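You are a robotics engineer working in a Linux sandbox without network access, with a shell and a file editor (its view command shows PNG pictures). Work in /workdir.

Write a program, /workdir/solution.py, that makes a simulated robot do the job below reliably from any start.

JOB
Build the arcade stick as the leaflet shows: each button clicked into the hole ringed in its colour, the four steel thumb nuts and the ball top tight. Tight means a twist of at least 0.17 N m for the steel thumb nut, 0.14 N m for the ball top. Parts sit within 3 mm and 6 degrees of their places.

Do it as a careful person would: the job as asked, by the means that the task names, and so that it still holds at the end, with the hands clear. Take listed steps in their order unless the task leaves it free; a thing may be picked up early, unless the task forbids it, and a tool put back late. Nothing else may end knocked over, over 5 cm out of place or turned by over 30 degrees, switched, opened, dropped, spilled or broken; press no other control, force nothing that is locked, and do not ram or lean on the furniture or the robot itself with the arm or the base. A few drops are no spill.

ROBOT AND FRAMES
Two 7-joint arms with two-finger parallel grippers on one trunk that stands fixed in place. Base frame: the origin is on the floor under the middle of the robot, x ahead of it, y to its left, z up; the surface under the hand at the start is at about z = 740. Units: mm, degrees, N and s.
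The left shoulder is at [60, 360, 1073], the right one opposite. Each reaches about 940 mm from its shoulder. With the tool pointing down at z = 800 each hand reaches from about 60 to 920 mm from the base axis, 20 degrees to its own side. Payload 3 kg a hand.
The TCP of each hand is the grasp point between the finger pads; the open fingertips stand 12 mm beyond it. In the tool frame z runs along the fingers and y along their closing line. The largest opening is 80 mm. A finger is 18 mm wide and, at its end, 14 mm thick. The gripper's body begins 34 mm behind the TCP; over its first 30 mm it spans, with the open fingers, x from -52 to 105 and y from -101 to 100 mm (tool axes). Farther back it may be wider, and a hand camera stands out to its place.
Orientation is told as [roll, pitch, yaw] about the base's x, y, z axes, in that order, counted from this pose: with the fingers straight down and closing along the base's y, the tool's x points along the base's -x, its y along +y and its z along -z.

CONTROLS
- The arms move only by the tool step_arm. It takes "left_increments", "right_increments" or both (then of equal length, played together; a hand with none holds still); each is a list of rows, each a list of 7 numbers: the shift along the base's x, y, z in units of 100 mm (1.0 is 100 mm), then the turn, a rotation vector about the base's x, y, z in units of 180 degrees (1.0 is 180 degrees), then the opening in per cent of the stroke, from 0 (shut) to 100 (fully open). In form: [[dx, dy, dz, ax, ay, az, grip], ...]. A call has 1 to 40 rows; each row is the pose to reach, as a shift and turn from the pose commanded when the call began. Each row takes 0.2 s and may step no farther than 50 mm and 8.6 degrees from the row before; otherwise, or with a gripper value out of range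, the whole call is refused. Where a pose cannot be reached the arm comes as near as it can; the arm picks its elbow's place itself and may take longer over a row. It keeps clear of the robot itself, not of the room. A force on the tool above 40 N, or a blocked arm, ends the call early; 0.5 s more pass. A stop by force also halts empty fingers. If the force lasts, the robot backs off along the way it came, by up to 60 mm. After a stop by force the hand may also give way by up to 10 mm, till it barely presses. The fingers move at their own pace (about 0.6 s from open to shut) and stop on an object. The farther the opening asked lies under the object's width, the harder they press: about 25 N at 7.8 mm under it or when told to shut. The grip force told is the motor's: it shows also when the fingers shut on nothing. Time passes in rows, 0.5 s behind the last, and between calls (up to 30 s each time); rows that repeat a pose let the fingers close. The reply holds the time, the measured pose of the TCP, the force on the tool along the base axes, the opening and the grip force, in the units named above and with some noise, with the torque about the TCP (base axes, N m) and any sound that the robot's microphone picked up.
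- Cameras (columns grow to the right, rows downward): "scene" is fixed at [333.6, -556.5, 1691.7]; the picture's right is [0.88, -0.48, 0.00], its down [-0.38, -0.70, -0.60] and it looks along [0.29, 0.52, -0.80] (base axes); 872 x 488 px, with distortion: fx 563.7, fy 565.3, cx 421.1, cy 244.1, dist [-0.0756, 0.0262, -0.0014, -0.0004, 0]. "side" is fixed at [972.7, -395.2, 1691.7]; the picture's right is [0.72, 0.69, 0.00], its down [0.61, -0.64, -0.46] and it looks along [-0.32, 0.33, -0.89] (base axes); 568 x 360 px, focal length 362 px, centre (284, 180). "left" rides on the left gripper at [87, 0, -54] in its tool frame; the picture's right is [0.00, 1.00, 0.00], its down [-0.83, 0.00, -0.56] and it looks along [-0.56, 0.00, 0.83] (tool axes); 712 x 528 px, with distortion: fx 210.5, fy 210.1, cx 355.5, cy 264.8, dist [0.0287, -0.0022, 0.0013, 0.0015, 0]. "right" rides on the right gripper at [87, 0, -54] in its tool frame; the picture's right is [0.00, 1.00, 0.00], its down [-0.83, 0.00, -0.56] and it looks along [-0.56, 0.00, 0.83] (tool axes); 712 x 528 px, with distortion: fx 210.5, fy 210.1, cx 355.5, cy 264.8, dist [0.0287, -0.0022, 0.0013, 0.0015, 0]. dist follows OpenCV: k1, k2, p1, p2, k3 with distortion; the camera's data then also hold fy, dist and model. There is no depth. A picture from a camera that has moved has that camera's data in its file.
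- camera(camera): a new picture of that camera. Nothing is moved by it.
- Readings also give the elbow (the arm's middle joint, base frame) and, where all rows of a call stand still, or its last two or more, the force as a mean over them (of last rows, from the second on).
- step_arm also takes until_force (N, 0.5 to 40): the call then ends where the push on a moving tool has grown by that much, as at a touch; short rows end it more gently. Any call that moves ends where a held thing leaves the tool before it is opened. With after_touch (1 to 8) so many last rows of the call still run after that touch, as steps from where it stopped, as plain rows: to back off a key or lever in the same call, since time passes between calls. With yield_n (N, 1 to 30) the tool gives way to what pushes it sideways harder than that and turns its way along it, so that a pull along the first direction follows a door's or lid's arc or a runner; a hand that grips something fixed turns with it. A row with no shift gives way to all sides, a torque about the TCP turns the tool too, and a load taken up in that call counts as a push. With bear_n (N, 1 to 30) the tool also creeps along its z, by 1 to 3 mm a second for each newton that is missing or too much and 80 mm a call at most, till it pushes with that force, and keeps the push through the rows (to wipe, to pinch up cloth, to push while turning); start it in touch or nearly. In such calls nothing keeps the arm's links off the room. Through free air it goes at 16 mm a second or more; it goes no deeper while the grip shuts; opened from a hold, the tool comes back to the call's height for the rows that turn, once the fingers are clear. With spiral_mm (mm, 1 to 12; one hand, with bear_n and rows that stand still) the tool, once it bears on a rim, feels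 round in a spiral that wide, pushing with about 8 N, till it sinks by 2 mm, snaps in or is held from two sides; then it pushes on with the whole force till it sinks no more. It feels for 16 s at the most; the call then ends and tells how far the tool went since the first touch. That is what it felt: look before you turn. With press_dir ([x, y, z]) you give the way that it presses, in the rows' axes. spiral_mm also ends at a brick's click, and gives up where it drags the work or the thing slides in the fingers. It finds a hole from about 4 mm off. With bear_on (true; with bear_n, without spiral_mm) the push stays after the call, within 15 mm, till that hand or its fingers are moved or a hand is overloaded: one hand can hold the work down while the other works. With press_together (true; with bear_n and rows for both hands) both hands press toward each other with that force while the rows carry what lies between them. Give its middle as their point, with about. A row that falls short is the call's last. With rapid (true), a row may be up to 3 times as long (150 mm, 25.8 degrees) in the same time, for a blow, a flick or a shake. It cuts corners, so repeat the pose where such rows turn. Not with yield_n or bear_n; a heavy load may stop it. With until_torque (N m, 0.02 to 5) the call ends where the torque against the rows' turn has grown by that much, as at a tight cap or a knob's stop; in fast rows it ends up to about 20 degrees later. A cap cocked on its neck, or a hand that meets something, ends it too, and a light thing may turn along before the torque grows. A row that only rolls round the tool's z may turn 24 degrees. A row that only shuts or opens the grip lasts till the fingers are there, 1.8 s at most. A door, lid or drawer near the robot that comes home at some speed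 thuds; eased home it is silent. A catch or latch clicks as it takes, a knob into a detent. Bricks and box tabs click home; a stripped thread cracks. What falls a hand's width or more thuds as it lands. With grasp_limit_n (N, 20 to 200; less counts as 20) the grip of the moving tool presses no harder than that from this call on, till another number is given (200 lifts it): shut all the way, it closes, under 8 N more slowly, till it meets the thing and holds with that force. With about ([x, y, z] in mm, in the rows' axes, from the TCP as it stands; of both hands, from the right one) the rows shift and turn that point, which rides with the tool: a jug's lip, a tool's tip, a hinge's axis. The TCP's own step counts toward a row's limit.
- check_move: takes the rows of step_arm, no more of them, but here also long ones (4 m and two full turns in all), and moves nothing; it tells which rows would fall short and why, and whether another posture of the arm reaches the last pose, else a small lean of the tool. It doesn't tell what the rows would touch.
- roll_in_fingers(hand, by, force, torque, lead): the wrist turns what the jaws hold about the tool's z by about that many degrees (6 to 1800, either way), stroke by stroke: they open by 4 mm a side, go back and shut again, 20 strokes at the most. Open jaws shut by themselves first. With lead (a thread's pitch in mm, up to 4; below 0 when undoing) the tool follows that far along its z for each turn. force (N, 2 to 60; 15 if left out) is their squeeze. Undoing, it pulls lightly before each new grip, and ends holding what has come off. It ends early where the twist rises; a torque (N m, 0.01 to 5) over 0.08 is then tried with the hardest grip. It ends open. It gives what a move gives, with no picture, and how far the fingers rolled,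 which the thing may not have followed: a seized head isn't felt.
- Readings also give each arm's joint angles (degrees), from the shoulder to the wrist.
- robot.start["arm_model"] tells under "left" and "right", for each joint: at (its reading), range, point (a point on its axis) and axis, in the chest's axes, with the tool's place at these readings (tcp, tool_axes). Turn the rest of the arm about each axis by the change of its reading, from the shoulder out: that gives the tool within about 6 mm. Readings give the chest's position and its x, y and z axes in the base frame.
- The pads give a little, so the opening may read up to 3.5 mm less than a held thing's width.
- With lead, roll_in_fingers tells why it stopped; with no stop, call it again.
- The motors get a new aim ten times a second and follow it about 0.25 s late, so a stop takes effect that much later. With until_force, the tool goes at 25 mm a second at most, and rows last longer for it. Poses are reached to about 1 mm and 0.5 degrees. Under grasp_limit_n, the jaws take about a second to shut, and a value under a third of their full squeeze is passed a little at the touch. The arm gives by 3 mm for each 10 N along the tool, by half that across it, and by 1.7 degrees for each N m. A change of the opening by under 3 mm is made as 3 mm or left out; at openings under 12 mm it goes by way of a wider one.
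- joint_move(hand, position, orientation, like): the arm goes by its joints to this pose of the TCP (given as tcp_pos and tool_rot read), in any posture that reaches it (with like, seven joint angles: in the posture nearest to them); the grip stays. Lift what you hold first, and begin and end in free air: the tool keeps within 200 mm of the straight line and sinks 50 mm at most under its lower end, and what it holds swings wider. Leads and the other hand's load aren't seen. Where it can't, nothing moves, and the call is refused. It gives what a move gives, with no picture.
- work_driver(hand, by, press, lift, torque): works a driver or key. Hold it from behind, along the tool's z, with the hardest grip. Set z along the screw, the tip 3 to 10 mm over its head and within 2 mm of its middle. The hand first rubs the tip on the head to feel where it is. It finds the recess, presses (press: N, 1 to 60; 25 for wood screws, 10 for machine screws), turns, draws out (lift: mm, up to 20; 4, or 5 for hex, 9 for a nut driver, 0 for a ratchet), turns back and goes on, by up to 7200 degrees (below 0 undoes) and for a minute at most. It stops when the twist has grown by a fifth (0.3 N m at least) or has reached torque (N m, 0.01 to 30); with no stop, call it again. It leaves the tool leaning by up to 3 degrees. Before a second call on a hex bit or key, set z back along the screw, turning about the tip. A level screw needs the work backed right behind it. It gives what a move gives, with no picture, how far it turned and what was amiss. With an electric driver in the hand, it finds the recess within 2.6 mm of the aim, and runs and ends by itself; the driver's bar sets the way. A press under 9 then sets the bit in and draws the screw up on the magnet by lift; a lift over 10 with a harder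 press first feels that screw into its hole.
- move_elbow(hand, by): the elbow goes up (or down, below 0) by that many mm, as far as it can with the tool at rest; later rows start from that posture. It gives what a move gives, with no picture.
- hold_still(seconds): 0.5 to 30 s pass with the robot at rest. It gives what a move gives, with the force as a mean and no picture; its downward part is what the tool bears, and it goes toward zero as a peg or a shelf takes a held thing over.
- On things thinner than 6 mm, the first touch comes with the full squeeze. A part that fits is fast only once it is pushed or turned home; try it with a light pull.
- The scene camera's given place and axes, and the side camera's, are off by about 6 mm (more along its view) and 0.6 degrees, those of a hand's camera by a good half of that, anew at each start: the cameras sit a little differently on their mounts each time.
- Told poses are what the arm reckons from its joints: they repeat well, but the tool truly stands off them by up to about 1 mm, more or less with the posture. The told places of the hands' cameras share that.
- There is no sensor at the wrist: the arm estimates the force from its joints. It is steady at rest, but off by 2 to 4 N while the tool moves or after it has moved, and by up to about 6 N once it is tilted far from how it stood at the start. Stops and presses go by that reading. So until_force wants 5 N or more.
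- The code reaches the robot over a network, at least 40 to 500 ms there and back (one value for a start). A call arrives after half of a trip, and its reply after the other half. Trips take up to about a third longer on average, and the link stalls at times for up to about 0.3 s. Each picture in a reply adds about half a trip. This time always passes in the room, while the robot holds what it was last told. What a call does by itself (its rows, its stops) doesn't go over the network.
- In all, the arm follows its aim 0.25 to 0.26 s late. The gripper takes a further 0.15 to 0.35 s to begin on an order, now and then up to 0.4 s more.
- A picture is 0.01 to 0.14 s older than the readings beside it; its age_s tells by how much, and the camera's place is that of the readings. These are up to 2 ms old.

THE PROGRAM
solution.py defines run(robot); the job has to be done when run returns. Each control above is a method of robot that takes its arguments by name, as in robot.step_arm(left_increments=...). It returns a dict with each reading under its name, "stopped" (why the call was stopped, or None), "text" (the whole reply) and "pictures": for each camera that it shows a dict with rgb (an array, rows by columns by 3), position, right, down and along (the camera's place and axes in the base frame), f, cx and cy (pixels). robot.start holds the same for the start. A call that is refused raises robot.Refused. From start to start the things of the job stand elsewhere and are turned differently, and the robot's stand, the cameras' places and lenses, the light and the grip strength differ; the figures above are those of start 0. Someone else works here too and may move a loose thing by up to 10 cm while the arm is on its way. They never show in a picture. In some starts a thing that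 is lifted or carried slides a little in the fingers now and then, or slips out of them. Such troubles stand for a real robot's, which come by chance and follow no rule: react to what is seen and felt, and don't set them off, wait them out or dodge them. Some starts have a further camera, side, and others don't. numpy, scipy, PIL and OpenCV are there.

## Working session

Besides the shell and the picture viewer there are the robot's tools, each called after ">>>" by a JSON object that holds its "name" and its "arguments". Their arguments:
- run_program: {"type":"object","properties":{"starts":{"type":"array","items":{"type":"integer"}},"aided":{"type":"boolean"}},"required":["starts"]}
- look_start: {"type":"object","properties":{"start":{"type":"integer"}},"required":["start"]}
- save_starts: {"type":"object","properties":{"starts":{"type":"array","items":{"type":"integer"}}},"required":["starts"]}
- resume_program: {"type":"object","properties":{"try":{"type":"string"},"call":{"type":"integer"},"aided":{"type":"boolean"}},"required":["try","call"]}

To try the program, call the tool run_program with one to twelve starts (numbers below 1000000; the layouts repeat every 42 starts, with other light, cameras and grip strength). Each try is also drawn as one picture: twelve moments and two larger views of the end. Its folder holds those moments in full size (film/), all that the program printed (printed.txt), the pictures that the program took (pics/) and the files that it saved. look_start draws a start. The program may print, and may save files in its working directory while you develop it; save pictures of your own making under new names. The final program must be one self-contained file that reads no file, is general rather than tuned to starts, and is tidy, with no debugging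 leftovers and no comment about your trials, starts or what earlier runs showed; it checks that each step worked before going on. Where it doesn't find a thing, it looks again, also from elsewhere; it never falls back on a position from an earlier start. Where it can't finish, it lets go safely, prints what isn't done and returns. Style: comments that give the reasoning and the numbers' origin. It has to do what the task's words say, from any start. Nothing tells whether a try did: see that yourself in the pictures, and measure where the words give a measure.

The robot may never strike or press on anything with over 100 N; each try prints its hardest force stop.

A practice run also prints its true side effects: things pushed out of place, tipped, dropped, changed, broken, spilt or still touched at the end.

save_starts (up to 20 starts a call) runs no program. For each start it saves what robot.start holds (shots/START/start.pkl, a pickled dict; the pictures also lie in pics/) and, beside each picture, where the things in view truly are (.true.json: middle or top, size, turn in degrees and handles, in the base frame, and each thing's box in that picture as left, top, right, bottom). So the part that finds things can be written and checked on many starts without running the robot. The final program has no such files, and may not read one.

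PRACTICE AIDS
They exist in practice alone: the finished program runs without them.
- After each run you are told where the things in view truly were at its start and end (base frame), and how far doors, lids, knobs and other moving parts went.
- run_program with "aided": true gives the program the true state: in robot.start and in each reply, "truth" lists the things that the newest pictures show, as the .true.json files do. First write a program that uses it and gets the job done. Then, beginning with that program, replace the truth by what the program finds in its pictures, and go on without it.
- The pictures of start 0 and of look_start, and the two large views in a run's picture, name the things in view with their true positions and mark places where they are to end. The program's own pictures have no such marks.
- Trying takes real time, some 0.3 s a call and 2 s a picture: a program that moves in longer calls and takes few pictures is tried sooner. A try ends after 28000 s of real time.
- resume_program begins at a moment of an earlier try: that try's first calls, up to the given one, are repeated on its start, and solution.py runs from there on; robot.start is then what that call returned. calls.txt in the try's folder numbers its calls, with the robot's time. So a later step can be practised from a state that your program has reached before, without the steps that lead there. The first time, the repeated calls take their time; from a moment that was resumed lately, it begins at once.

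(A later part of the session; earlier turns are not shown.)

```bash
cd /workdir/dev; cat src/d_find.py
```

```text
# ---------------------------------------------------------------- finding things

CELL = 2.0
MAP_X, MAP_Y = np.arange(200, 1080, CELL), np.arange(-660, 660, CELL)


class Plan:
    """What the views show of level slices over the table, cell by cell."""

    def __init__(self, views):
        self.views, self.slices = views, {}

    def slice(self, height):
        """The colour that each view sees at each cell; beyond 62 degrees from plumb it sees too poorly."""
        if height not in self.slices:
            layers = np.full((len(self.views), len(MAP_X), len(MAP_Y)), UNSEEN, np.uint8)
            cells = grid(MAP_X, MAP_Y, [TABLE_Z + height])
            for layer, view in zip(layers, self.views):
                near = np.linalg.norm(cells[:, :2] - view.eye[:2], axis=1) < 1.9 * (view.eye[2] - TABLE_Z - height)
                layer.ravel()[near] = view.colours_at(cells[near])
            self.slices[height] = layers
        return self.slices[height]

    def share(self, colours, heights):
        """Per cell, the share of sightings with one of these colours; a body fills all its heights."""
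        shares = []
        for height in heights:
            layers = self.slice(height)
            shares.append(np.isin(layers, colours).sum(0) / np.maximum((layers != UNSEEN).sum(0), 1))
        return np.min(shares, axis=0).astype(np.float32)


def spots(share, ground, length, width, count, last_y):
    """The places and yaws at which a rectangle (with no width: a disc) is filled in the map
    share, and has the map ground around it."""
    rim = float(np.clip(0.25 * length, 6, 14))
    half = int((math.hypot(length, width or 0) / 2 + 1.5 * rim) / CELL)
    x, y = np.meshgrid(*[np.arange(-half, half + 1) * CELL] * 2, indexing="ij")
    best, best_yaw = np.full(share.shape, -1, np.float32), np.zeros(share.shape, np.float32)
    for yaw in np.arange(0, 180, min(15.0, 900 / length)) if width else [0.0]:
        cos, sin = math.cos(math.radians(yaw)), math.sin(math.radians(yaw))
        beyond = (np.maximum(np.abs(x * cos + y * sin) - length / 2, np.abs(y * cos - x * sin) - width / 2)
                  if width else np.hypot(x, y) - length / 2)
        inner, outer = beyond < 0, (beyond > CELL) & (beyond < rim)
        match = cv2.filter2D(share, -1, inner / inner.sum()) * (0.1 + cv2.filter2D(ground, -1, outer / outer.sum()))
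        best_yaw[match > best] = yaw
        best = np.maximum(best, match)
    found, best[:, MAP_Y > last_y] = [], -1
    while len(found) < count and best.max() > 0.15:
        i, j = np.unravel_index(best.argmax(), best.shape)
        found.append((MAP_X[i], MAP_Y[j], float(best_yaw[i, j])))
        cv2.circle(best, (int(j), int(i)), int(0.6 * max(width or length, 22) / CELL), -1.0, -1)
    return found


def body_points(part):
    """Points whose hull is the part's coloured body."""
    length, width = part.kind.size
    if width:
        return carry(part.pose, grid([-length / 2, 0, length / 2], [-width / 2, 0, width / 2], part.kind.levels))
    return carry(part.pose, part.shape.cloud)


def best_views(views, part, others=()):
    """Up to three views that see the most of a part from nearest by."""
    points = body_points(part)
    points, ranked = points[::1 + len(points) // 40], []
    for view in views:
        seen = view.sees(points, others).mean()
        if seen > 0.4:
            ranked.append(((np.linalg.norm(view.eye - part.pose[:3, 3]) + gap(view.camera, part.pose)) / seen, view))
    ranked.sort(key=lambda pair: pair[0])
    return [view for cost, view in ranked[:3] if cost < 2 * ranked[0][0]]


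def colour_match(part, view, others):
    """How well the part's colour fills its outline in a view and ends there, from 0 to 1."""
    pixels = np.clip(view.project(body_points(part)), -2000, 2000)
    outside = np.ones(view.colours.shape, np.uint8)
    cv2.fillConvexPoly(outside, cv2.convexHull(np.round(16 * pixels).astype(np.int32)), 0, shift=4)
    away, depth = cv2.distanceTransform(outside, cv2.DIST_L2, 3), np.linalg.norm(part.pose[:3, 3] - view.eye)

    def colours_in(mask):
        rows, columns = (indices[::1 + mask.sum() // 1000] for indices in np.nonzero(mask))
        if others and len(rows):
            seen = view.sees(view.eye + depth * view.rays(np.stack([columns, rows], 1)), others)
            rows, columns = rows[seen], columns[seen]
        return view.colours[rows, columns]

    body = colours_in((cv2.dilate(outside, np.ones((3, 3))) == 0) & (view.colours != UNSEEN))
    around = colours_in((away > 2) & (away < 5) & (view.colours != UNSEEN))
    if len(body) < 12 or len(around) < 12:
        return 0.0
    main = part.kind.colours[0]
    filled = min(np.isin(body, part.kind.colours).mean(), 2.5 * np.mean(body == main))
    return float(filled * (1 - 0.6 * np.mean(around == main)))


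def board_merit(views):
    """A function that rates poses of the board by the blue on its face, beside it and on its two sockets."""
    face = grid(span(-37, 37, 7), span(-15, 15, 7), [1.7])
    face = face[np.min([solid.distance(face) for solid in BOARD.shape.solids[1:]], axis=0) > 2]
    sockets = np.concatenate([grid(span(-18, 18, 6), [-12.5], [10.7]), grid([13, 19], [5, 13], [11.7])])
    groups = face, rectangle(-42, 42, -20, 20, 1.7)[0], sockets
    points = np.concatenate(groups)
    weights = np.concatenate([np.full(len(group), weight / len(group)) for group, weight in zip(groups, (1, -1, -0.4))])
    maps = [cv2.GaussianBlur((view.colours == BLUE).astype(np.float32), (0, 0), 1.0) for view in views]

    def merit(turns, places):
        moved = points @ turns.transpose(0, 2, 1) + places[:, None]
        return sum(view.sample(view.project(moved), blue) @ weights for view, blue in zip(views, maps))
    return merit


def board_pose(place, views):
    """The board may lie any way round, and askew on the tray's rails by up to about 30 degrees.
    From each of eight yaws, a cloud of random poses is drawn in on its best, round by round."""
    merit, chance, found = board_merit(views), np.random.default_rng(0), []
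    for yaw in range(0, 360, 45):
        middle, spread = np.array([*place, yaw, 0, 0]), np.diag([12.0, 12, 5, 15, 13, 13]) ** 2
        for _ in range(12):
            tries = chance.multivariate_normal(middle, spread, 400)
            tries[:, 4:] = np.clip(tries[:, 4:], -35, 35)
            merits = merit(Rotation.from_euler("ZYX", tries[:, 3:], degrees=True).as_matrix(), tries[:, :3])
            best = tries[np.argsort(-merits)[:50]]
            middle, spread = best.mean(0), 1.3 * np.cov(best.T)
        found.append((merits.max(), *middle))
    _, x, y, z, yaw, pitch, roll = max(found)
    return upright(x, y, z, yaw) @ turn(0, pitch, 0) @ turn(roll, 0, 0)


def examine(kind, pose, views, reach=6.0, others=()):
    """Fits a kind of part near a pose, and scores how much it looks like one."""
    views = best_views(views, Part(kind, pose), others)
    if not views:
        return Part(kind, pose, 0.0)
    tilts = kind in (BOARD, WASHER) and len(views) > 1      # these two may lie askew on the tray
    spread = (reach, reach, 8, 15, 15) if tilts else (reach, reach, 0.5, 0.1, 0.1)
    spread += (8 if kind.size[1] else 0,)
    pose = slide(kind.shape, pose, views, reach, others)
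    if kind.size[1] or tilts:
        pose, _ = fit(kind.shape, pose, views, spread, 8, others)
    if kind is BOARD:       # its outline is the same after a half turn, its sockets are not
        both = np.array([pose, pose @ turn(0, 0, 180)])
        pose = both[board_merit(views)(both[:, :3, :3], both[:, :3, 3]).argmax()]
    part = Part(kind, fit(kind.shape, pose, views, spread, 3, others)[0])
    # The arm's own errors keep the views from agreeing to a pixel, so each is scored with some slack.
    edges = [fit(kind.shape, part.pose, [view], (0.7, 0.7, 0.7, 0.3, 0.3, 0.3), 2, others)[1] for view in views]
    colours = [colour_match(part, view, others) for view in views]
    part.score = float(np.median(edges) * np.median(colours))
    return part


def guesses(kind, plan, known):
    """Poses at which the plan has the colours and size of this kind of part."""
    # Beyond the panel's place, to the case's left, stands other people's work with boards of its own.
    last_y = next((part.pose[1, 3] + 430 for part in known if part.kind is CASE), math.inf)
    if kind is BOARD:
        blue = np.max([plan.share((BLUE,), [foot]) for foot in kind.feet], axis=0)
        for x, y, _ in spots(blue, np.ones_like(blue), 70, 0, 3, last_y):      # two may be the blue buttons
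            views = best_views(plan.views, Part(kind, upright(x, y, TABLE_Z + 12)), known)
            if views:
                yield board_pose((x, y, TABLE_Z + 12), views)
        return
    if kind is WASHER:      # on its peg it may hang at a slant, and half under the board
        for tray, yaw in itertools.product([part for part in known if part.kind is TRAY], range(0, 360, 90)):
            yield tray.pose @ upright(*WASHER_PEG, yaw) @ shift(0, 0, -4) @ turn(15, 0, 0)
    for foot in kind.feet:
        levels = [foot + level for level in kind.levels]
        nearby = cv2.blur(plan.share(kind.colours[:1], levels[-1:]), (int(kind.size[0] / 8),) * 2)
        share = np.minimum(plan.share(kind.colours, levels), 3 * nearby)
        ground = np.max([plan.share((TABLE, WOOD)[:1 if kind is TRAY else 2], [level]) for level in levels], axis=0)
        for x, y, yaw in spots(share, ground, *kind.size, kind.count + (2 if kind.size[1] else 4), last_y):
            pose = upright(x, y, TABLE_Z + foot, yaw)
            yield pose
            if kind in (CASE, PANEL, TRAY):
                yield pose @ turn(0, 0, 180)


def overlaps(part, other):
    """Whether two findings claim the same place. Only the tray carries things; the board may cover the washer."""
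    if TRAY in (part.kind, other.kind) or {part.kind, other.kind} == {BOARD, WASHER}:
        return False
    for inner, outer in ((part, other), (other, part)):
        x, y, _ = np.abs(carry(inverse(outer.pose), inner.pose[:3, 3]))
        length, width = outer.kind.size
        if (x < length / 2 and y < width / 2) if width else math.hypot(x, y) < length / 2 + 3:
            return True
    return False


GOOD_SCORE = 0.4


def find_parts(views, kinds, known=()):
    """The best findings of these kinds, no more than the kit has, clear of the known parts."""
    plan, parts = Plan(views), list(known)
    for group in ([CASE], [PANEL], [TRAY, BOARD], KINDS[4:]):       # first those that hide others
        screens = [part for part in parts if part.kind in (CASE, PANEL, BOARD)]
        findings = [examine(kind, pose, views, 4 + kind.size[0] / 25, screens)
                    for kind in group if kind in kinds for pose in guesses(kind, plan, parts)
                    if not any(overlaps(Part(kind, pose), other) for other in parts)]
        for part in sorted(findings, key=lambda part: -part.score):
            room = sum(other.kind is part.kind for other in parts) < part.kind.count
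            if room and part.score > GOOD_SCORE and not any(overlaps(part, other) for other in parts):
                parts.append(part)
    return parts[len(known):]


def find_leaflet(plan, case):
    """The leaflet faces the robot behind the case and leans back by 25 degrees. Its foot is the
    line with table before it and paper behind it."""
    foot = np.roll(plan.share((TABLE,), [0]), 2, axis=0) * np.roll(plan.share((PALE,), [0]), -2, axis=0)
    foot = cv2.blur(foot, (int(LEAFLET.size[1] / CELL), 3))
    foot[:, np.abs(MAP_Y - case.pose[1, 3]) > 150] = foot[MAP_X < case.pose[0, 3] + 100] = 0
    i, j = np.unravel_index(foot.argmax(), foot.shape)
    if foot[i, j] < 0.25:
        return None
    pose = shift(MAP_X[i], MAP_Y[j], TABLE_Z) @ turn(0, -65, 0) @ shift(150, 0, 0)
    views = [view for view in plan.views if view.eye[0] > MAP_X[i] - 350]
    return Part(LEAFLET, fit(LEAFLET.shape, slide(LEAFLET.shape, pose, views, 15), views, (3, 3, 0, 0, 0, 0.1))[0])


def calibrate(views, case):
    """The true place of a hand's camera in the tool's frame; its told place is several mm off.

    It is fitted to the finger pads and to the case, which lies level and at one spot in all the
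    views. The unknowns: the scene's shift and turn in the tool's frame, the case's shift and
    yaw, and for each view the arm's own error.
    """
    mount, near = inverse(views[0].tool) @ views[0].camera, [view for view in views if gap(view.camera, case) < 260]
    spread = np.array([5, 5, 5, 0.4, 0.4, 0.4, 8, 8, 1, 2] + [0.3, 0.3, 0.3, 0.1, 0.1, 0.1] * len(near))
    moved = 0 * spread
    for count, reach in enumerate((10, 7, 4, 6, 5, 4, 3, 2, 2, 1.5, 1.5)):
        blocks = [np.insert(edge_rows(pad_shape(view.opening), np.eye(4), view.from_tool(), reach, 0, grow=-9),
                            [6] * (len(spread) - 6), 0, axis=1) for view in views]
        if count == 3:      # the pads alone have brought the camera near enough to look for the case
            case = slide(CASE.shape, case, near, 10)
        for k, view in enumerate(near if count >= 3 else []):
            rows = edge_rows(CASE.shape, inverse(view.tool) @ case, view.from_tool(), reach, 0)
            shifts, turns = rows[:, :3] @ view.tool[:3, :3].T, rows[:, 3:6] @ view.tool[:3, :3].T
            yaws = turns[:, 2] + shifts @ np.cross(UP, (view.tool - case)[:3, 3]) * math.pi / 180
            blocks.append(np.column_stack([rows[:, :6], shifts, yaws, np.kron(np.eye(len(near))[k], rows[:, :6]), rows[:, 6:]]))
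        moved[10:] = 0
        step, _ = solve(np.vstack(blocks), spread, moved, reach)
        mount, moved = inverse(nudged(np.eye(4), step[:6])) @ mount, moved + step
        case = nudged(case, np.insert(step[6:10], 3, [0, 0]))
        for view in views:
            view.mount_at(mount)
    return mount
```

```bash
cd /workdir/dev; cat src/e_arm.py src/f_plan.py
```

```text
# ---------------------------------------------------------------- the arms

class Trouble(Exception):
    """Something did not work out; the text says what was seen or felt."""


class Missing(Trouble):
    """A part is not to be found or not to be had; another try would not help."""


DOWN = np.diag([-1.0, 1.0, -1.0, 1.0])      # the tool's axes when it points down with yaw 0
REACH = 714.0       # from the shoulder to the wrist, 2 mm short of a stretched arm
LOST = "the held thing left the tool"
YAW_PLAY = 152.0    # the last joint turns 164 degrees either way from its middle


def tool_pose(aim):
    """An aim is x, y, z, the lean about the base's x and y, and a yaw that counts whole turns."""
    return shift(*aim[:3]) @ turn(aim[3], aim[4], 0) @ turn(0, 0, aim[5]) @ DOWN


def raised(pose, height):
    return shift(0, 0, height) @ pose


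def at_height(pose, z):
    return raised(pose, z - pose[2, 3])


class Arm:
    def __init__(self, robot, name):
        self.robot, self.name, self.reply = robot, name, robot.start
        self.side = 1 if name == "left" else -1
        self.shoulder = np.array(robot.start["chest position"]) + [60, 360 * self.side, 0]
        self.aim, self.opening = self.aim_for(self.told()), float(self.read("grip_width"))
        self.mount = self.told_mount = inverse(self.told()) @ camera_pose(robot.start["pictures"][name])
        self.table_tint = None
        self.held = None        # the part in the fingers, with its pose in the tool's frame
        self.held_width = 0.0
        self.heard = ""         # the sounds since this was last cleared
        self.lost = None        # a part that has slipped out, at the pose where that was noticed

    def read(self, key):
        return np.array(self.reply[f"{self.name}_{key}"], float)

    def told(self):
        pose = shift(*self.read("tcp_pos"))
        pose[:3, :3] = Rotation.from_euler("xyz", self.read("tool_rot"), degrees=True).as_matrix()
        return pose @ DOWN

    @property
    def pose(self):
        return tool_pose(self.aim)

    def stretch(self, pose):
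        """How far the wrist is from the shoulder: it lies 207 behind the TCP and 88 off the tool's axis."""
        x, y, z = (self.shoulder - pose[:3, 3]) @ pose[:3, :3]
        return math.hypot(math.hypot(x, y) - 88, z + 207)

    def twist(self, pose):
        """About how far the last joint is from the middle of its range. The forearm is taken to
        come from the shoulder's side, and to slope down the more the elbow is bent."""
        x, y, _ = (self.shoulder + UP * 2 * max(0, REACH - self.stretch(pose)) - pose[:3, 3]) @ pose[:3, :3]
        return wrap(math.degrees(math.atan2(y, x)) + 45 * self.side)

    def aim_for(self, pose):
        level, (x, y, _) = pose @ DOWN, pose[:3, 3] - self.shoulder
        lean = unit(np.array([-level[1, 2], level[0, 2]])) * tilt_of(level)
        wound = math.degrees(math.atan2(y, x)) - 45 * self.side + self.twist(pose)
        return np.array([*pose[:3, 3], *lean, wound + wrap(yaw_of(level) - wound)])

    def overreach(self, pose):
        """Below 0 where the arm should get there, and stays clear of where the other one is parked."""
        return max(self.stretch(pose) - REACH, abs(self.twist(pose)) - YAW_PLAY - 8, -250 - pose[1, 3] * self.side)

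    def can_follow(self, poses):
        """Asks the robot, which knows its joints' ends, whether a whole way is in reach."""
        aims = self.rows_to(poses, 40)
        steps = self.steps([(aim, self.opening) for aim in aims[::-1][::1 + len(aims) // 40][::-1]])
        return "every row is in reach" in self.robot.check_move(**steps)["text"]

    def drawn_in(self, pose, reach):
        """The pose, moved back along x until the arm stretches no farther than this."""
        while self.stretch(pose) > reach and pose[0, 3] > 300:
            pose = shift(-4, 0, 0) @ pose
        return pose

    def steps(self, rows):
        back = inverse(self.pose)
        steps = [[*(aim[:3] - self.aim[:3]) / 100, *rotvec_of(tool_pose(aim) @ back) / 180, opening / 0.8]
                 for aim, opening in rows]
        return {self.name + "_increments": np.array(steps).tolist()}

    def order(self, control, **arguments):
        try:
            self.reply = getattr(self.robot, control)(**arguments)
        except self.robot.Refused as refusal:
            raise Trouble(f"the robot refused: {refusal}") from refusal
        self.heard += f" {self.reply.get('heard', '')}"

    def play(self, rows, **guards):
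        """Plays (aim, opening) rows. Gives why they were cut short, or None."""
        for first in range(0, len(rows), 40):
            batch = rows[first:first + 40]
            self.order("step_arm", **self.steps(batch), **guards)
            self.aim, self.opening = batch[-1]
            why = self.reply["stopped"] or ("out of reach" if "out of reach" in self.reply["text"] else "")
            if why:
                self.aim = self.aim_for(self.told())
            if self.held and (LOST in why or self.read("grip_width") < self.held_width / 2):
                self.lost, self.held = Part(self.held.kind, self.told() @ self.held.pose), None
                raise Trouble(f"the {self.lost.kind.name} has slipped out of the fingers")
            if why:
                return why
        return None

    def rows_to(self, poses, pace, start=None):
        """Rows of at most pace mm and 8.4 degrees."""
        rows, start = [], self.aim if start is None else start
        for end in map(self.aim_for, poses):
            way = end - start
            count = math.ceil(max(np.linalg.norm(way[:3]) / pace, (np.linalg.norm(way[3:5]) + abs(way[5])) / 8.4))
            rows += [start + way * (k + 1) / count for k in range(count)]
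            start = end
        return rows or [start]

    def move(self, *poses, opening=None, pace=40.0, rest=0):
        """Goes through free air by these poses, and stands still for rest rows."""
        aims = self.rows_to(poses, pace)
        why = self.play([(aim, self.opening if opening is None else opening) for aim in aims + aims[-1:] * rest])
        if why and LOST in why and len(poses) == 1:     # told late, of a part that was let go on purpose
            self.move(*poses, opening=opening, pace=pace, rest=rest)
        elif why:
            raise Trouble(f"the {self.name} arm was stopped on its way: {why}")

    def lift_elbow(self):
        """Near the shoulder the elbow swings aside and stays there, till a joint runs out of range."""
        if 45 < abs(self.read("joint angles")[2]) < 110:
            self.order("move_elbow", hand=self.name, by=200)

    def is_wound_up(self):
        """Passing its upright, the upper arm may go half round between the first and the third joint."""
        return max(np.abs(self.read("joint angles")[[0, 2]])) > 100

    def unwind(self):
        """Takes the posture nearest to the first one; the hand swings wide, so it needs free air."""
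        self.order("joint_move", hand=self.name, position=self.read("tcp_pos").tolist(),
                   orientation=self.read("tool_rot").tolist(), like=list(self.robot.start[f"{self.name}_joint angles"]))
        self.aim = self.aim_for(self.told())

    def settle(self, pose):
        """Goes to a pose and makes up for the last tenths of a millimetre, which friction leaves."""
        self.move(pose, pace=10, rest=1)
        if gap(self.told(), pose) > 0.25:
            self.aim[:2] = self.told()[:2, 3]
            self.move(pose, rest=1)

    def touch(self, pose, force=6.0, pace=1.0):
        """Goes toward a pose till it meets something. Gives how much of the way is left.

        The joints' friction alone sometimes stops it, so a stop counts only when it comes again.
        """
        before = math.inf
        while True:
            why = self.play([(aim, self.opening) for aim in self.rows_to([pose], pace)], until_force=force)
            left = float((pose[:3, 3] - self.told()[:3, 3]) @ pose[:3, 2])
            if not why or left < 1 or left > before - 0.7:
                return left
            before = left

    def feel_round(self):
        """Has the robot feel for a hole in a spiral. Gives whether it has sunk in."""
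        why = self.play([(self.aim, self.opening)] * 3, bear_n=8, spiral_mm=4)
        self.aim = self.aim_for(self.told())
        return "it sank" in (why or "")

    def grip(self, opening, **limit):
        """Moves the fingers alone, and gives the opening that they come to."""
        self.play([(self.aim, opening)] * 4, **limit)
        return float(self.read("grip_width"))

    def feels_twist(self, twist):
        """Has the robot turn what is between the fingers. Gives whether that took this twist."""
        self.order("roll_in_fingers", hand=self.name, by=60, torque=twist, lead=PITCH, force=25)
        self.aim, self.opening = self.aim_for(self.told()), float(self.read("grip_width"))
        return "the twist at the wrist rose" in (self.reply["stopped"] or "")

    def look(self):
        picture = self.robot.camera(camera=self.name)["pictures"][self.name]
        tool = camera_pose(picture) @ inverse(self.told_mount)
        view = View(picture, tool, self.mount, float(self.read("grip_width")), self.table_tint)
        self.table_tint = view.table_tint
        return view


# ---------------------------------------------------------------- choosing grasps

ANY_YAW = tuple(range(0, 360, 15))
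SOME_LEAN = tuple(range(-20, 21, 5))


@dataclasses.dataclass
class Grip:
    """A way to hold a part that lets it be set in."""
    place: tuple            # the TCP in the part's frame
    width: float            # what the shut fingers read
    opening: float          # the opening to go down with, and to let go
    yaws: tuple = ANY_YAW
    leans: tuple = (0,)     # about the closing line, for reach or room

    def hold(self, yaw, lean):
        """The tool in the part's frame. It leans about a point 5 mm up the pads, and rises
        where a finger's corner would come down on what lies under the part."""
        x, y, z = self.place
        angle, floor = math.radians(abs(lean)), min(z - TIP, 3)
        pivot = max(z - TIP + 5, floor + 5 * math.cos(angle) + 9 * math.sin(angle))
        return upright(x, y, pivot, yaw) @ turn(0, lean, 0) @ shift(0, 0, TIP - 5) @ DOWN


GRIPS = {
    BOARD: [Grip((0, 0, 12.6), 34.9, 46, (0, 180))],
    LEVER: [Grip((0, 0, 62), 8.8, 26, leans=SOME_LEAN)],
    PANEL: [Grip((0.85, -5.25, 4), 20, 32, (58, 238))],       # the web between two holes at its middle
    NUT: [Grip((0, 0, 13.2), 21.3, 32)],
    # Held by its plunger, a button is pushed home by the fingertips on its flange.
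    SMALL_BUTTON: [Grip((0, 0, 37), 18, 25)],
    **{kind: [Grip((0, 0, 37), 23.2, 30)] for kind in BUTTONS.values()},
    SLEEVE: [Grip((0, 0, 32), 12.8, 24, leans=SOME_LEAN)],
    WASHER: [Grip((0, 0, 9), 36.4, 48, leans=SOME_LEAN), Grip((0, 0, 12), 36.4, 48)],   # off its peg, or off the table
    BALL: [Grip((0, 0, 19.7), 31.9, 44)],
}

# The gripper's rounded body in four steps, the block on its back, the camera in two, and the wrist.
HAND = [Box(-15, 15, -93, 93, -100, -34), Box(-18, 18, -102, 102, -100, -38), Box(-24, 24, -104, 104, -100, -48),
        Box(-32, 32, -104, 104, -100, -64), Box(-53, 0, -21, 21, -100, -45), Box(74, 98, -16, 16, -100, -49),
        Box(0, 106, -16, 16, -130, -58), Box(-80, 80, -80, 80, -300, -100)]
LEAST_ROOM = 2.0        # twice the usual error of a found part
MOST_DROP = 4.0         # a part may be let go this far over the table, where the fingertips reach below it
BARRED = 100.0          # a cost that no usable grasp comes near


def skyline(parts):
    """The highest point of these parts over every 2 mm cell: all that a hand from above can meet."""
    points = np.concatenate([carry(part.pose, part.shape.cloud) for part in parts])
    points = points[np.argsort(-points[:, 2])]
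    return points[np.unique(np.round(points[:, :2] / 2) @ [1, 10000], return_index=True)[1]]


def lowest(tool, boxes):
    return min(carry(tool, box.corners)[:, 2].min() for box in boxes)


def room(tool, opening, obstacles):
    """The least gap between the gripper and the table or obstacles, up to 25 mm.

    The fingertips may come right down to what lies under them. The body is given 3 mm extra,
    since the things that it passes over are known less well.
    """
    fingers, local = finger_boxes(opening), carry(inverse(tool), obstacles)
    local = local[(local[:, 2] < TIP + 0.3) & (np.abs(local[:, :2]).max(1) < 131)]
    near = local[(np.abs(local[:, 0]) < 34) & (np.abs(local[:, 1]) < opening / 2 + 52)]
    high = local[local[:, 2] < -6]
    return min(*(box.distance(near).min(initial=25) for box in fingers),
               *(box.distance(high).min(initial=28) - 3 for box in HAND),
               lowest(tool, HAND) - TABLE_Z, 10 * (lowest(tool, fingers) - TABLE_Z + 0.5))


def pinch(cloud, tool):
    """What the fingers get hold of when they shut on a cloud of points with the tool about here.

    Gives the tool centred on it, the width, and a flaw that is 0 for a square hold at the
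    pads' middle and 3 or more where the thing might squirt out or be missed.
    """
    local = carry(inverse(tool), cloud)
    swept = local[(np.abs(local[:, 0]) < 10.5) & (local[:, 2] > -6.5) & (local[:, 2] < TIP + 1)]
    sure = swept[(np.abs(swept[:, 0]) < 7.5) & (swept[:, 2] > -3.5) & (swept[:, 2] < TIP - 2.5)]
    if len(sure) < 2 or np.ptp(sure[:, 1]) < 5:
        return tool, 0.0, math.inf
    low, high = sure[:, 1].min(), sure[:, 1].max()
    sides = [sure[np.abs(sure[:, 1] - face) < 1][:, ::2] for face in (low, high)]       # where each pad touches
    askew = np.linalg.norm(sides[0][:, None] - sides[1], axis=2).min() / (high - low)
    astray = max(np.linalg.norm(side.mean(0) - [0, 3]) for side in sides)
    flaw = 8 * askew + (np.ptp(swept[:, 1]) - (high - low)) + (astray / 5) ** 2
    return tool @ shift(0, (low + high) / 2, 0), high - low, flaw


@dataclasses.dataclass
class Grasp:
    cost: float
    arm: Arm
    part: Part
    hold: np.ndarray        # the tool in the part's frame
    width: float
    opening: float
    mounts: bool            # a Grip; other grasps only take the part to a better spot
    target: np.ndarray = None

    @property
    def tool(self):
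        return self.part.pose @ self.hold

    @property
    def standoff(self):
        """How far back along its z the tool has the fingertips 10 mm clear of the part."""
        local = carry(inverse(self.hold), self.part.shape.cloud)
        return TIP + 10 - local[np.abs(local[:, 0]) < 15, 2].min()


class Planner:
    """Rates ways to take a part by reach and room. shunned: tool poses at which a grasp has failed."""

    def __init__(self, arms, part, others, shunned, way_out=np.eye(4)):
        self.arms, self.part, self.shunned, self.way_out = arms, part, shunned, way_out
        self.obstacles, self.known = skyline(others), {}
        self.nearby = self.obstacles[np.linalg.norm(self.obstacles - part.pose[:3, 3], axis=1) < 220]

    def cost(self, arm, tool, opening, obstacles):
        """Under BARRED where the pose will do; beyond that it still tells how much is amiss."""
        amiss = arm.overreach(tool)
        if amiss > 12:
            return math.inf
        space, stretch, twist = room(tool, opening, obstacles), arm.stretch(tool), abs(arm.twist(tool))
        amiss = max(amiss, 0) + max(LEAST_ROOM - space, 0)
        return (10 / max(space, LEAST_ROOM) + max(0, stretch - 660) / 30 + 0.3 * (twist / YAW_PLAY) ** 4
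                + max(0, twist - 135) / 10 + (BARRED + amiss) * (amiss > 0))

    def rated(self, arm, hold, width, opening, mounts, extra):
        tool = self.part.pose @ hold
        failures = sum(gap(tool, bad) < 25 and np.linalg.norm(rotvec_of(inverse(bad) @ tool)) < 25 for bad in self.shunned)
        cost = self.cost(arm, tool, opening, self.nearby) + extra + 3 * failures
        if cost < BARRED and gap(self.way_out, np.eye(4)) > 0:
            cost += self.cost(arm, self.way_out @ tool, width + 2, self.nearby)
        return Grasp(cost, arm, self.part, hold, width, opening, mounts)

    def grips(self):
        for grip, arm in itertools.product(GRIPS[self.part.kind], self.arms):
            for yaw, lean in itertools.product(grip.yaws, grip.leans):
                yield self.rated(arm, grip.hold(yaw, lean), grip.width, grip.opening, True, abs(lean) / 6)

    def pinches(self):
        """Any hold will do to set a part aside. Holds are drawn at random, and the best are varied.

        A hold is the pads' middle, and the hand's yaw, its lean about the closing line and its roll.
        """
        chance, cloud = np.random.default_rng(len(self.shunned)), carry(self.part.pose, self.part.shape.cloud)
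        back, tried, lies = inverse(self.part.pose), [], self.lies()

        def rate(draw):
            tool = upright(*draw[:4]) @ turn(0, draw[4], 0) @ turn(draw[5], 0, 0) @ shift(0, 0, 3) @ DOWN
            arms = [arm for arm in self.arms if arm.overreach(tool) < 30]
            tool, width, flaw = pinch(cloud, tool) if arms else (tool, 0, math.inf)
            if flaw < 8 and width < 68:
                below = max(0, -max(lowest(lie @ back @ tool, finger_boxes(round(width + 9))) for lie in lies))
                extra = (flaw + below / 2 + BARRED * (flaw > 3 or below > MOST_DROP) + abs(draw[4]) / 15
                         + abs(draw[5]) / 6 + np.linalg.norm(tool[:2, 3] - cloud[:, :2].mean(0)) / 25)
                tried.extend((self.rated(arm, back @ tool, width - 0.8, round(width + 9), False, extra), draw) for arm in arms)

        for _ in range(5000):
            rate(np.array([*chance.choice(cloud) + chance.normal(0, 2, 3), chance.uniform(0, 360),
                           chance.uniform(-40, 55), chance.normal(0, 12)]))
        for scale in (1, 1, 0.7, 0.7, 0.4, 0.4):
            for _, draw in sorted(tried, key=lambda pair: pair[0].cost)[:40] * 6:
                rate(draw + scale * chance.normal(0, [2, 2, 1.5, 6, 5, 4]))
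        return [grasp for grasp, _ in tried]

    def lies(self):
        """How the part may be stood on the plane z = 0. It may keep a little of its tilt: it then falls flat."""
        lying = self.part.pose
        axis, most = unit(np.cross(UP, lying[:3, 2])), min(tilt_of(lying), 25 if self.part.kind is BOARD else 10)
        poses = [turn(*(tilt - tilt_of(lying)) * axis) @ shift(*-lying[:3, 3]) @ lying
                 for tilt in span(0, most if most > 5 else 0, 12)]
        return [raised(pose, -carry(pose, self.part.shape.cloud)[:, 2].min()) for pose in poses]

    def rests(self, spot):
        return [upright(*spot, TABLE_Z, yaw) @ lie for lie in self.lies() for yaw in range(0, 360, 30)]

    def errands(self, grasps, targets):
        """The best of these grasps, each with the target that suits its arm best."""
        for grasp in sorted(grasps, key=lambda grasp: grasp.cost)[:80]:
            if grasp.cost < BARRED:
                more, index = min((self.end_cost(grasp, target @ grasp.hold) + tilt_of(target) / 10, k)
                                  for k, target in enumerate(targets))
                if more < BARRED:
                    yield dataclasses.replace(grasp, cost=grasp.cost + more, target=targets[index])

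    def end_cost(self, grasp, tool):
        drop = min(MOST_DROP, max(0, TABLE_Z - lowest(tool, finger_boxes(grasp.opening))))
        key = grasp.arm.name, grasp.opening, (np.round(tool, 2) + 0.0).tobytes()
            self.known[key] = self.cost(grasp.arm, raised(tool, drop), grasp.opening, self.obstacles) + drop / 2

    def has_way(self, grasp):
        """Whether the hand also has room on its way down to the part, up with it and down to the target."""
        ways = [grasp.tool @ shift(0, 0, -grasp.standoff * share) for share in (0.5, 1)]
        ways += [raised(end, z) for end in (ways[1], self.way_out @ grasp.tool, grasp.target @ grasp.hold) for z in (12, 25, 50)]
        return all(room(tool, grasp.opening, self.obstacles) >= LEAST_ROOM for tool in ways)
```

```bash
cd /workdir/dev; cat src/g_bench.py
```

```text
# ---------------------------------------------------------------- handling things on the bench

TRAVEL_Z = TABLE_Z + 150    # a carried lever clears the studs, and a carried sleeve the lever
SMALL_PARTS = 35            # none of them stands higher, wherever it has been moved
PEER_Z = TABLE_Z + 110      # the empty fingertips clear the lever's tip by 11 mm

# Where the hands look from, counted from the case: the small parts lie to its right. Each begins
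# over bare table, which gives its camera the tint that all colours are judged against.
LOOKS = {"right": [(-220, -100), (-220, -370), (0, -370), (170, -330), (130, -110), (0, -20)],
         "left": [(-220, 130), (20, 290), (130, 130), (20, 20)]}
SWEEPS = [(-20, -60, 150, 90), (-70, 40, 150, 170), (0, 0, 170, 0)]     # later looks: shift, height and yaw


class Bench:
    """What stands where, and how to see, fetch and put down things without touching others."""

    def __init__(self, robot):
        self.robot = robot
        self.arms = [Arm(robot, "right"), Arm(robot, "left")]
        self.built = []         # the case, and the parts that are in it
        self.fixtures = []      # leaflet, tray and the panel's rest
        self.loose = []
        self.shunned = []
        self.bare = None        # the map of bare table
        self.turning_x = math.inf       # up to here a hand may turn freely before the leaflet
        self.at_work = None
        self.sweeps = itertools.cycle(SWEEPS)

    # ------------------------------------------------------------ getting about

    def park(self, arm):
        self.route(arm, upright(330, 560 * arm.side, TABLE_Z + 340) @ DOWN, 80)
        if arm.is_wound_up():
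            arm.unwind()

    def hand_over_to(self, arm):
        """One arm works at a time; the other waits far out on its own side."""
        if self.at_work not in (None, arm):
            self.park(self.at_work)
        self.at_work = arm

    def travel(self, arm, pose, opening=None):
        self.hand_over_to(arm)
        self.route(arm, pose, opening)

    def way(self, arm, start, goal):
        """Up, back from the leaflet and from the end of the reach, across, out and down."""
        ends = [at_height(end, max(end[2, 3], TRAVEL_Z)) for end in (start, goal)]
        reach = REACH - (14 if max(tilt_of(end @ DOWN) for end in ends) < 3 else 110)
        inner = [arm.drawn_in(shift(min(0, self.turning_x - end[0, 3]), 0, 0) @ end, reach) for end in ends]
        return [arm.drawn_in(ends[0], REACH), *inner, arm.drawn_in(ends[1], REACH), goal]

    def free_height(self, arm, tool, obstacles):
        """How high the TCP has to be to travel here. A load is kept low, so that it can't fall far."""
        if arm.held is None:
            return TRAVEL_Z
        load = carry(tool @ arm.held.pose, arm.held.shape.cloud)
        low, high = load.min(0), load.max(0)
        under = np.all((obstacles > low - 15)[:, :2] & (obstacles < high + 15)[:, :2], axis=1)
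        z = tool[2, 3] - low[2] + obstacles[under, 2].max(initial=TABLE_Z + SMALL_PARTS) + 10
        while z < TRAVEL_Z and room(at_height(tool, z), arm.held_width + 2, obstacles) < 8:
            z += 8
        return min(z, TRAVEL_Z)

    def route(self, arm, pose, opening):
        obstacles = skyline(self.others(None)) if arm.held else None
        climb = min(25, self.free_height(arm, arm.pose, obstacles) - arm.aim[2])
        if climb > 1:       # gently out from between things, with the fingers as they are
            arm.move(raised(arm.pose, climb), pace=8)
        arm.lift_elbow()
        way = self.way(arm, arm.pose, pose)
        if arm.held:
            tools = [at_height(arm.pose, TRAVEL_Z)]
            tools += map(tool_pose, arm.rows_to(way[:-1], 24, arm.aim_for(tools[0])))
            heights = maximum_filter1d([self.free_height(arm, tool, obstacles) for tool in tools], 3)
            way = [*map(at_height, tools, heights), pose]
        arm.move(*way, opening=opening, pace=25 if arm.held else 40, rest=1)

    def peer(self, arm, tool, z, opening=None):
        """A picture from as nearly over a tool's pose as there is room: the camera rides 87 mm before the TCP."""
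        obstacles, way = skyline(self.fixtures), unit(tool[:2, 0])
        for back in (87, 65, 45, 0):
            pose = at_height(shift(*-back * way, 0) @ tool, z)
            if arm.held:
                pose = at_height(pose, max(z, self.free_height(arm, pose, skyline(self.others(None)))))
            if back == 0 or (arm.overreach(pose) < 0 and room(pose, 80, obstacles) > 8):
                self.travel(arm, arm.drawn_in(pose, REACH), opening)
                return arm.look()

    # ------------------------------------------------------------ finding things

    def look_from(self, arm, x, y, height, yaw, opening=79):
        pose = arm.drawn_in(upright(max(x, 370), y, TABLE_Z + height, yaw) @ DOWN, REACH - 14)
        twist = arm.twist(pose)
        self.travel(arm, pose @ turn(0, 0, twist - np.clip(twist, -135, 135)), opening)
        return arm.look()

    def find_case(self):
        views = []
        for y in (-80, 120, -280):
            views += [self.look_from(self.arms[0], x, y, 190, 0) for x in (420, 580)]
            found = find_parts(views, [CASE])
            if found:
                return found[0]
        raise Trouble("no case is to be seen")

    def survey(self):
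        """The first look round: finds the case, trues up both cameras on it and maps the bench."""
        for arm in self.arms:
            self.park(arm)
        case, views = self.find_case(), []
        x, y = case.pose[:2, 3]
        for arm in self.arms:
            openings = itertools.cycle((12, 46, 79))    # the pads tell most when seen at several openings
            level = [self.look_from(arm, x + dx, y + dy, 180, 0, next(openings)) for dx, dy in LOOKS[arm.name]]
            turned = [self.look_from(arm, x + dx, y + dy * arm.side, 140, yaw * arm.side, next(openings))
                      for dx, dy, yaw in ((-30, 40, 50), (-30, 40, -80), (70, 90, -165))]   # the last is over the tray
            arm.mount = calibrate(turned + level, case.pose)
            views += turned + level
        self.built = [examine(CASE, case.pose, views)]
        plan = Plan(views)
        leaflet = find_leaflet(plan, self.built[0])
        if leaflet is None:
            raise Trouble("the leaflet is not to be seen, so the room behind the case is unknown")
        self.fixtures, self.bare = [leaflet], plan.share((TABLE,), [0]) > 0.5
        self.turning_x = carry(leaflet.pose, [-150, 0, 0])[0] - 45
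        self.take_stock(views)
        if self.missing():
            self.search()

    def take_stock(self, views):
        """Forgets the loose parts that these views show to be gone, and adds those that they show."""
        self.loose = [part for part in self.loose if not best_views(views, part, self.screens(part))
                      or examine(part.kind, part.pose, views, 2, self.screens(part)).score > GOOD_SCORE]
        for part in find_parts(views, self.missing(), self.others(None)):
            (self.fixtures if part.kind is TRAY else self.loose).append(part)

    def missing(self):
        return [kind for kind in KINDS if kind.count > sum(part.kind is kind for part in self.others(None))]

    def search(self):
        """Looks over the whole bench anew, from other places and sides each time."""
        (x, y), (dx, dy, height, yaw) = self.built[0].pose[:2, 3], next(self.sweeps)
        self.take_stock([self.look_from(arm, x + u + dx, y + v - dy * arm.side, height, -yaw * arm.side)
                         for arm in self.arms for u, v in LOOKS[arm.name]])

    def stock(self, kind):
        for sweeps_left in range(len(SWEEPS), -1, -1):
            parts = [part for part in self.loose if part.kind is kind]
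            if parts:
                return parts
            if sweeps_left:
                self.search()
        raise Missing(f"no loose {kind.name} is to be seen")

    def others(self, part):
        return [other for other in self.built + self.fixtures + self.loose if other is not part]

    def screens(self, part):
        """The things near a part that may hide some of it."""
        return [other for other in self.others(part) if other.kind not in (TRAY, LEAFLET, PANEL_REST)
                and gap(other.pose, part.pose) < 70 + (other.kind.size[0] + part.kind.size[0]) / 2]

    def follow(self, part, views, reach):
        """Brings a loose part's pose up to date from close pictures. Gives whether it is about where it was."""
        seen = examine(part.kind, part.pose, views, reach, self.screens(part))
        if seen.score < 0.3:
            self.loose.remove(part)
            self.loose += find_parts(views, [part.kind], self.others(None))
            return False
        moved, part.pose = carry(inverse(part.pose) @ seen.pose, part.shape.cloud) - part.shape.cloud, seen.pose
        return np.linalg.norm(moved, axis=1).max() < 6

    # ------------------------------------------------------------ picking up and putting down

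    def best_grasp(self, parts, targets=None, ignored=()):
        """The cheapest grasp that gets one of these parts to one of the targets, or with none to a free spot."""
        errands = []
        for part in parts:
            others = [other for other in self.others(part) if other not in ignored]
            planner = Planner(self.arms, part, others, self.shunned, self.way_out(part))
            found = (planner.errands(planner.grips(), targets) if targets
                     else planner.errands(planner.pinches(), list(planner.rests(self.free_spot(part)))))
            errands += [(grasp, planner) for grasp in found]
        errands.sort(key=lambda pair: pair[0].cost + 0.3 * (pair[0].arm is not self.at_work))
        for count, grasp in enumerate(grasp for grasp, planner in errands if planner.has_way(grasp)):
            arm, end = grasp.arm, raised(grasp.target @ grasp.hold, 4)
            self.hand_over_to(arm)
            if count == 2 or arm.is_wound_up():     # the posture that the arm is in may be what hinders it
                self.park(arm)
            if arm.can_follow(self.way(arm, arm.pose, grasp.tool) + self.way(arm, grasp.tool, end)):
                return grasp
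        return None

    def free_spot(self, part):
        """The roomiest piece of bare table before the case, where both arms reach."""
        obstacles, (x, y) = skyline(self.others(part))[::3, :2], self.built[0].pose[:2, 3]
        spots = grid(x + span(-230, -150, 20), span(-200, 200, 20))
        margin = cv2.distanceTransform(self.bare.astype(np.uint8), cv2.DIST_L2, 3) * CELL
        cells = np.round((spots - [MAP_X[0], MAP_Y[0]]) / CELL).astype(int)
        free = np.minimum(margin[tuple(cells.T)] + 30, [np.linalg.norm(obstacles - spot, axis=1).min() for spot in spots])
        return spots[np.argmax(np.minimum(free, 120) - 0.1 * np.abs(spots[:, 1]))]

    def known(self, kind):
        return next((part for part in self.others(None) if part.kind is kind), None)

    def way_out(self, part):
        """The level shift that draws the board clear of the washer, which a straight lift might fling off."""
        tray, washer = self.known(TRAY), self.known(WASHER)
        if part.kind is not BOARD or not (tray or washer):
            return np.eye(4)
        peg = (washer.pose[:3, 3] if washer else carry(tray.pose, WASHER_PEG))[:2]
        cloud, way = carry(part.pose, part.shape.cloud)[:, :2], unit(part.pose[:2, 3] - peg)
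        return next(shift(*far * way, 0) for far in itertools.count(0, 6)
                    if np.linalg.norm(cloud + far * way - peg, axis=1).min() > 21)

    def next_grasp(self, kind, targets):
        """A grasp that mounts a part; else one that sets it aside, or first what is in its way."""
        parts = self.stock(kind)
        grasp = self.best_grasp(parts, targets)
        for part in parts:
            grasp = grasp or self.best_grasp([part])
        if grasp is None:
            wish = self.best_grasp(parts[:1], ignored=self.loose)
            if wish:
                grasp = self.best_grasp([min((other for other in self.loose if other is not wish.part),
                                             key=lambda other: room(wish.tool, wish.opening, skyline([other])))])
        if grasp is None:
            raise Missing(f"there is no way to grasp the {kind.name}")
        return grasp

    def fetch(self, kind, targets):
        """Takes up a part so that it can be set in at one of the targets. Gives the grasp."""
        for _ in range(8):
            grasp = self.next_grasp(kind, targets)
            if self.pick(grasp):
                if grasp.mounts:
                    return grasp
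                self.put_down(grasp.arm, grasp.target @ grasp.hold, grasp.opening)
        raise Trouble(f"the {kind.name} can't be got into a good grip")

    def pick(self, grasp):
        """Gives False, with the hand empty, where the part isn't as the grasp was planned for."""
        arm, part, planned = grasp.arm, grasp.part, grasp.tool
        views = [self.peer(arm, planned, PEER_Z, grasp.opening)]
        if not self.follow(part, views, 8):
            return False
        # The second picture, from just over the part, crosses the first and so fixes its height too.
        standoff = shift(0, 0, -grasp.standoff)
        over = shift(*grasp.tool[:3, 3] - planned[:3, 3]) @ planned @ standoff
        arm.move(arm.drawn_in(at_height(over, max(PEER_Z, over[2, 3])), REACH), over, pace=20, rest=2)
        views.append(arm.look())
        if not self.follow(part, views, 2):
            return False
        # A pinch keeps the slant that was checked for room; a grip has to match the part's.
        tool = grasp.tool if grasp.mounts else shift(*grasp.tool[:3, 3] - planned[:3, 3]) @ planned
        width = self.clasp(grasp, tool)
        self.loose.remove(part)
        view = arm.look()
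        arm.held, arm.held_width = Part(part.kind, inverse(view.tool) @ part.pose), width
        if grasp.mounts:
            arm.held.pose[1, 3] = inverse(grasp.hold)[1, 3]     # the fingers have drawn it to their middle
            self.fit_held(arm, view, (1, 0.4, 0.1, 0.1, 0.1, 2 if part.kind.size[1] else 0), 6 if part.kind is PANEL else 3)
        if gap(self.way_out(part), np.eye(4)) > 0:
            arm.move(raised(self.way_out(part) @ arm.pose, 1), pace=3)
        return True

    def clasp(self, grasp, tool):
        """Goes the last stretch along the fingers and shuts them. Gives their width."""
        arm, name = grasp.arm, grasp.part.kind.name
        self.shunned.append(tool)
        arm.settle(tool @ shift(0, 0, -grasp.standoff))
        if arm.touch(tool, pace=2) > 3:
            raise Trouble(f"the fingers met something on their way down to the {name}")
        width = arm.grip(0)
        if abs(width - grasp.width) > (2 if grasp.mounts else 3.5):
            raise Trouble(f"the fingers read {width:.1f} mm on the {name}")
        self.shunned.pop()
        return width

    def fit_held(self, arm, view, spread, reach=3):
        held = arm.held
        held.pose, held.score = fit(held.shape, held.pose, [view.from_tool()], spread, reach)

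    def let_go(self, arm, opening):
        part, arm.held = Part(arm.held.kind, arm.told() @ arm.held.pose), None
        arm.move(at_height(arm.pose, arm.told()[2, 3] + 0.5), opening=opening, rest=3)
        return part

    def put_down(self, arm, tool, opening, foot=TABLE_Z):
        self.travel(arm, raised(tool, 45))
        arm.move(raised(tool, 16), pace=8)
        arm.touch(raised(tool, -8))
        part = self.let_go(arm, opening)
        part.pose = upright(*part.pose[:2, 3], foot, yaw_of(part.pose))
        self.loose.append(part)

    def unload(self, arm):
        """Empties the hand without harm: the panel goes back on its rest, anything else to a free spot."""
        rest = self.known(PANEL_REST)
        if arm.held is None:
            arm.grip(min(80, max(arm.opening, float(arm.read("grip_width")) + 8)))
        elif arm.held.kind is PANEL and rest:
            self.fixtures.remove(rest)
            self.put_down(arm, rest.pose @ inverse(arm.held.pose), arm.held_width + 10, rest.pose[2, 3])
        else:
            spot = self.free_spot(arm.held)
            tools = [upright(*spot, TABLE_Z, yaw) @ inverse(arm.held.pose) for yaw in range(0, 360, 30)]
            self.put_down(arm, min(tools, key=lambda tool: abs(arm.twist(tool))), arm.held_width + 10)
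```

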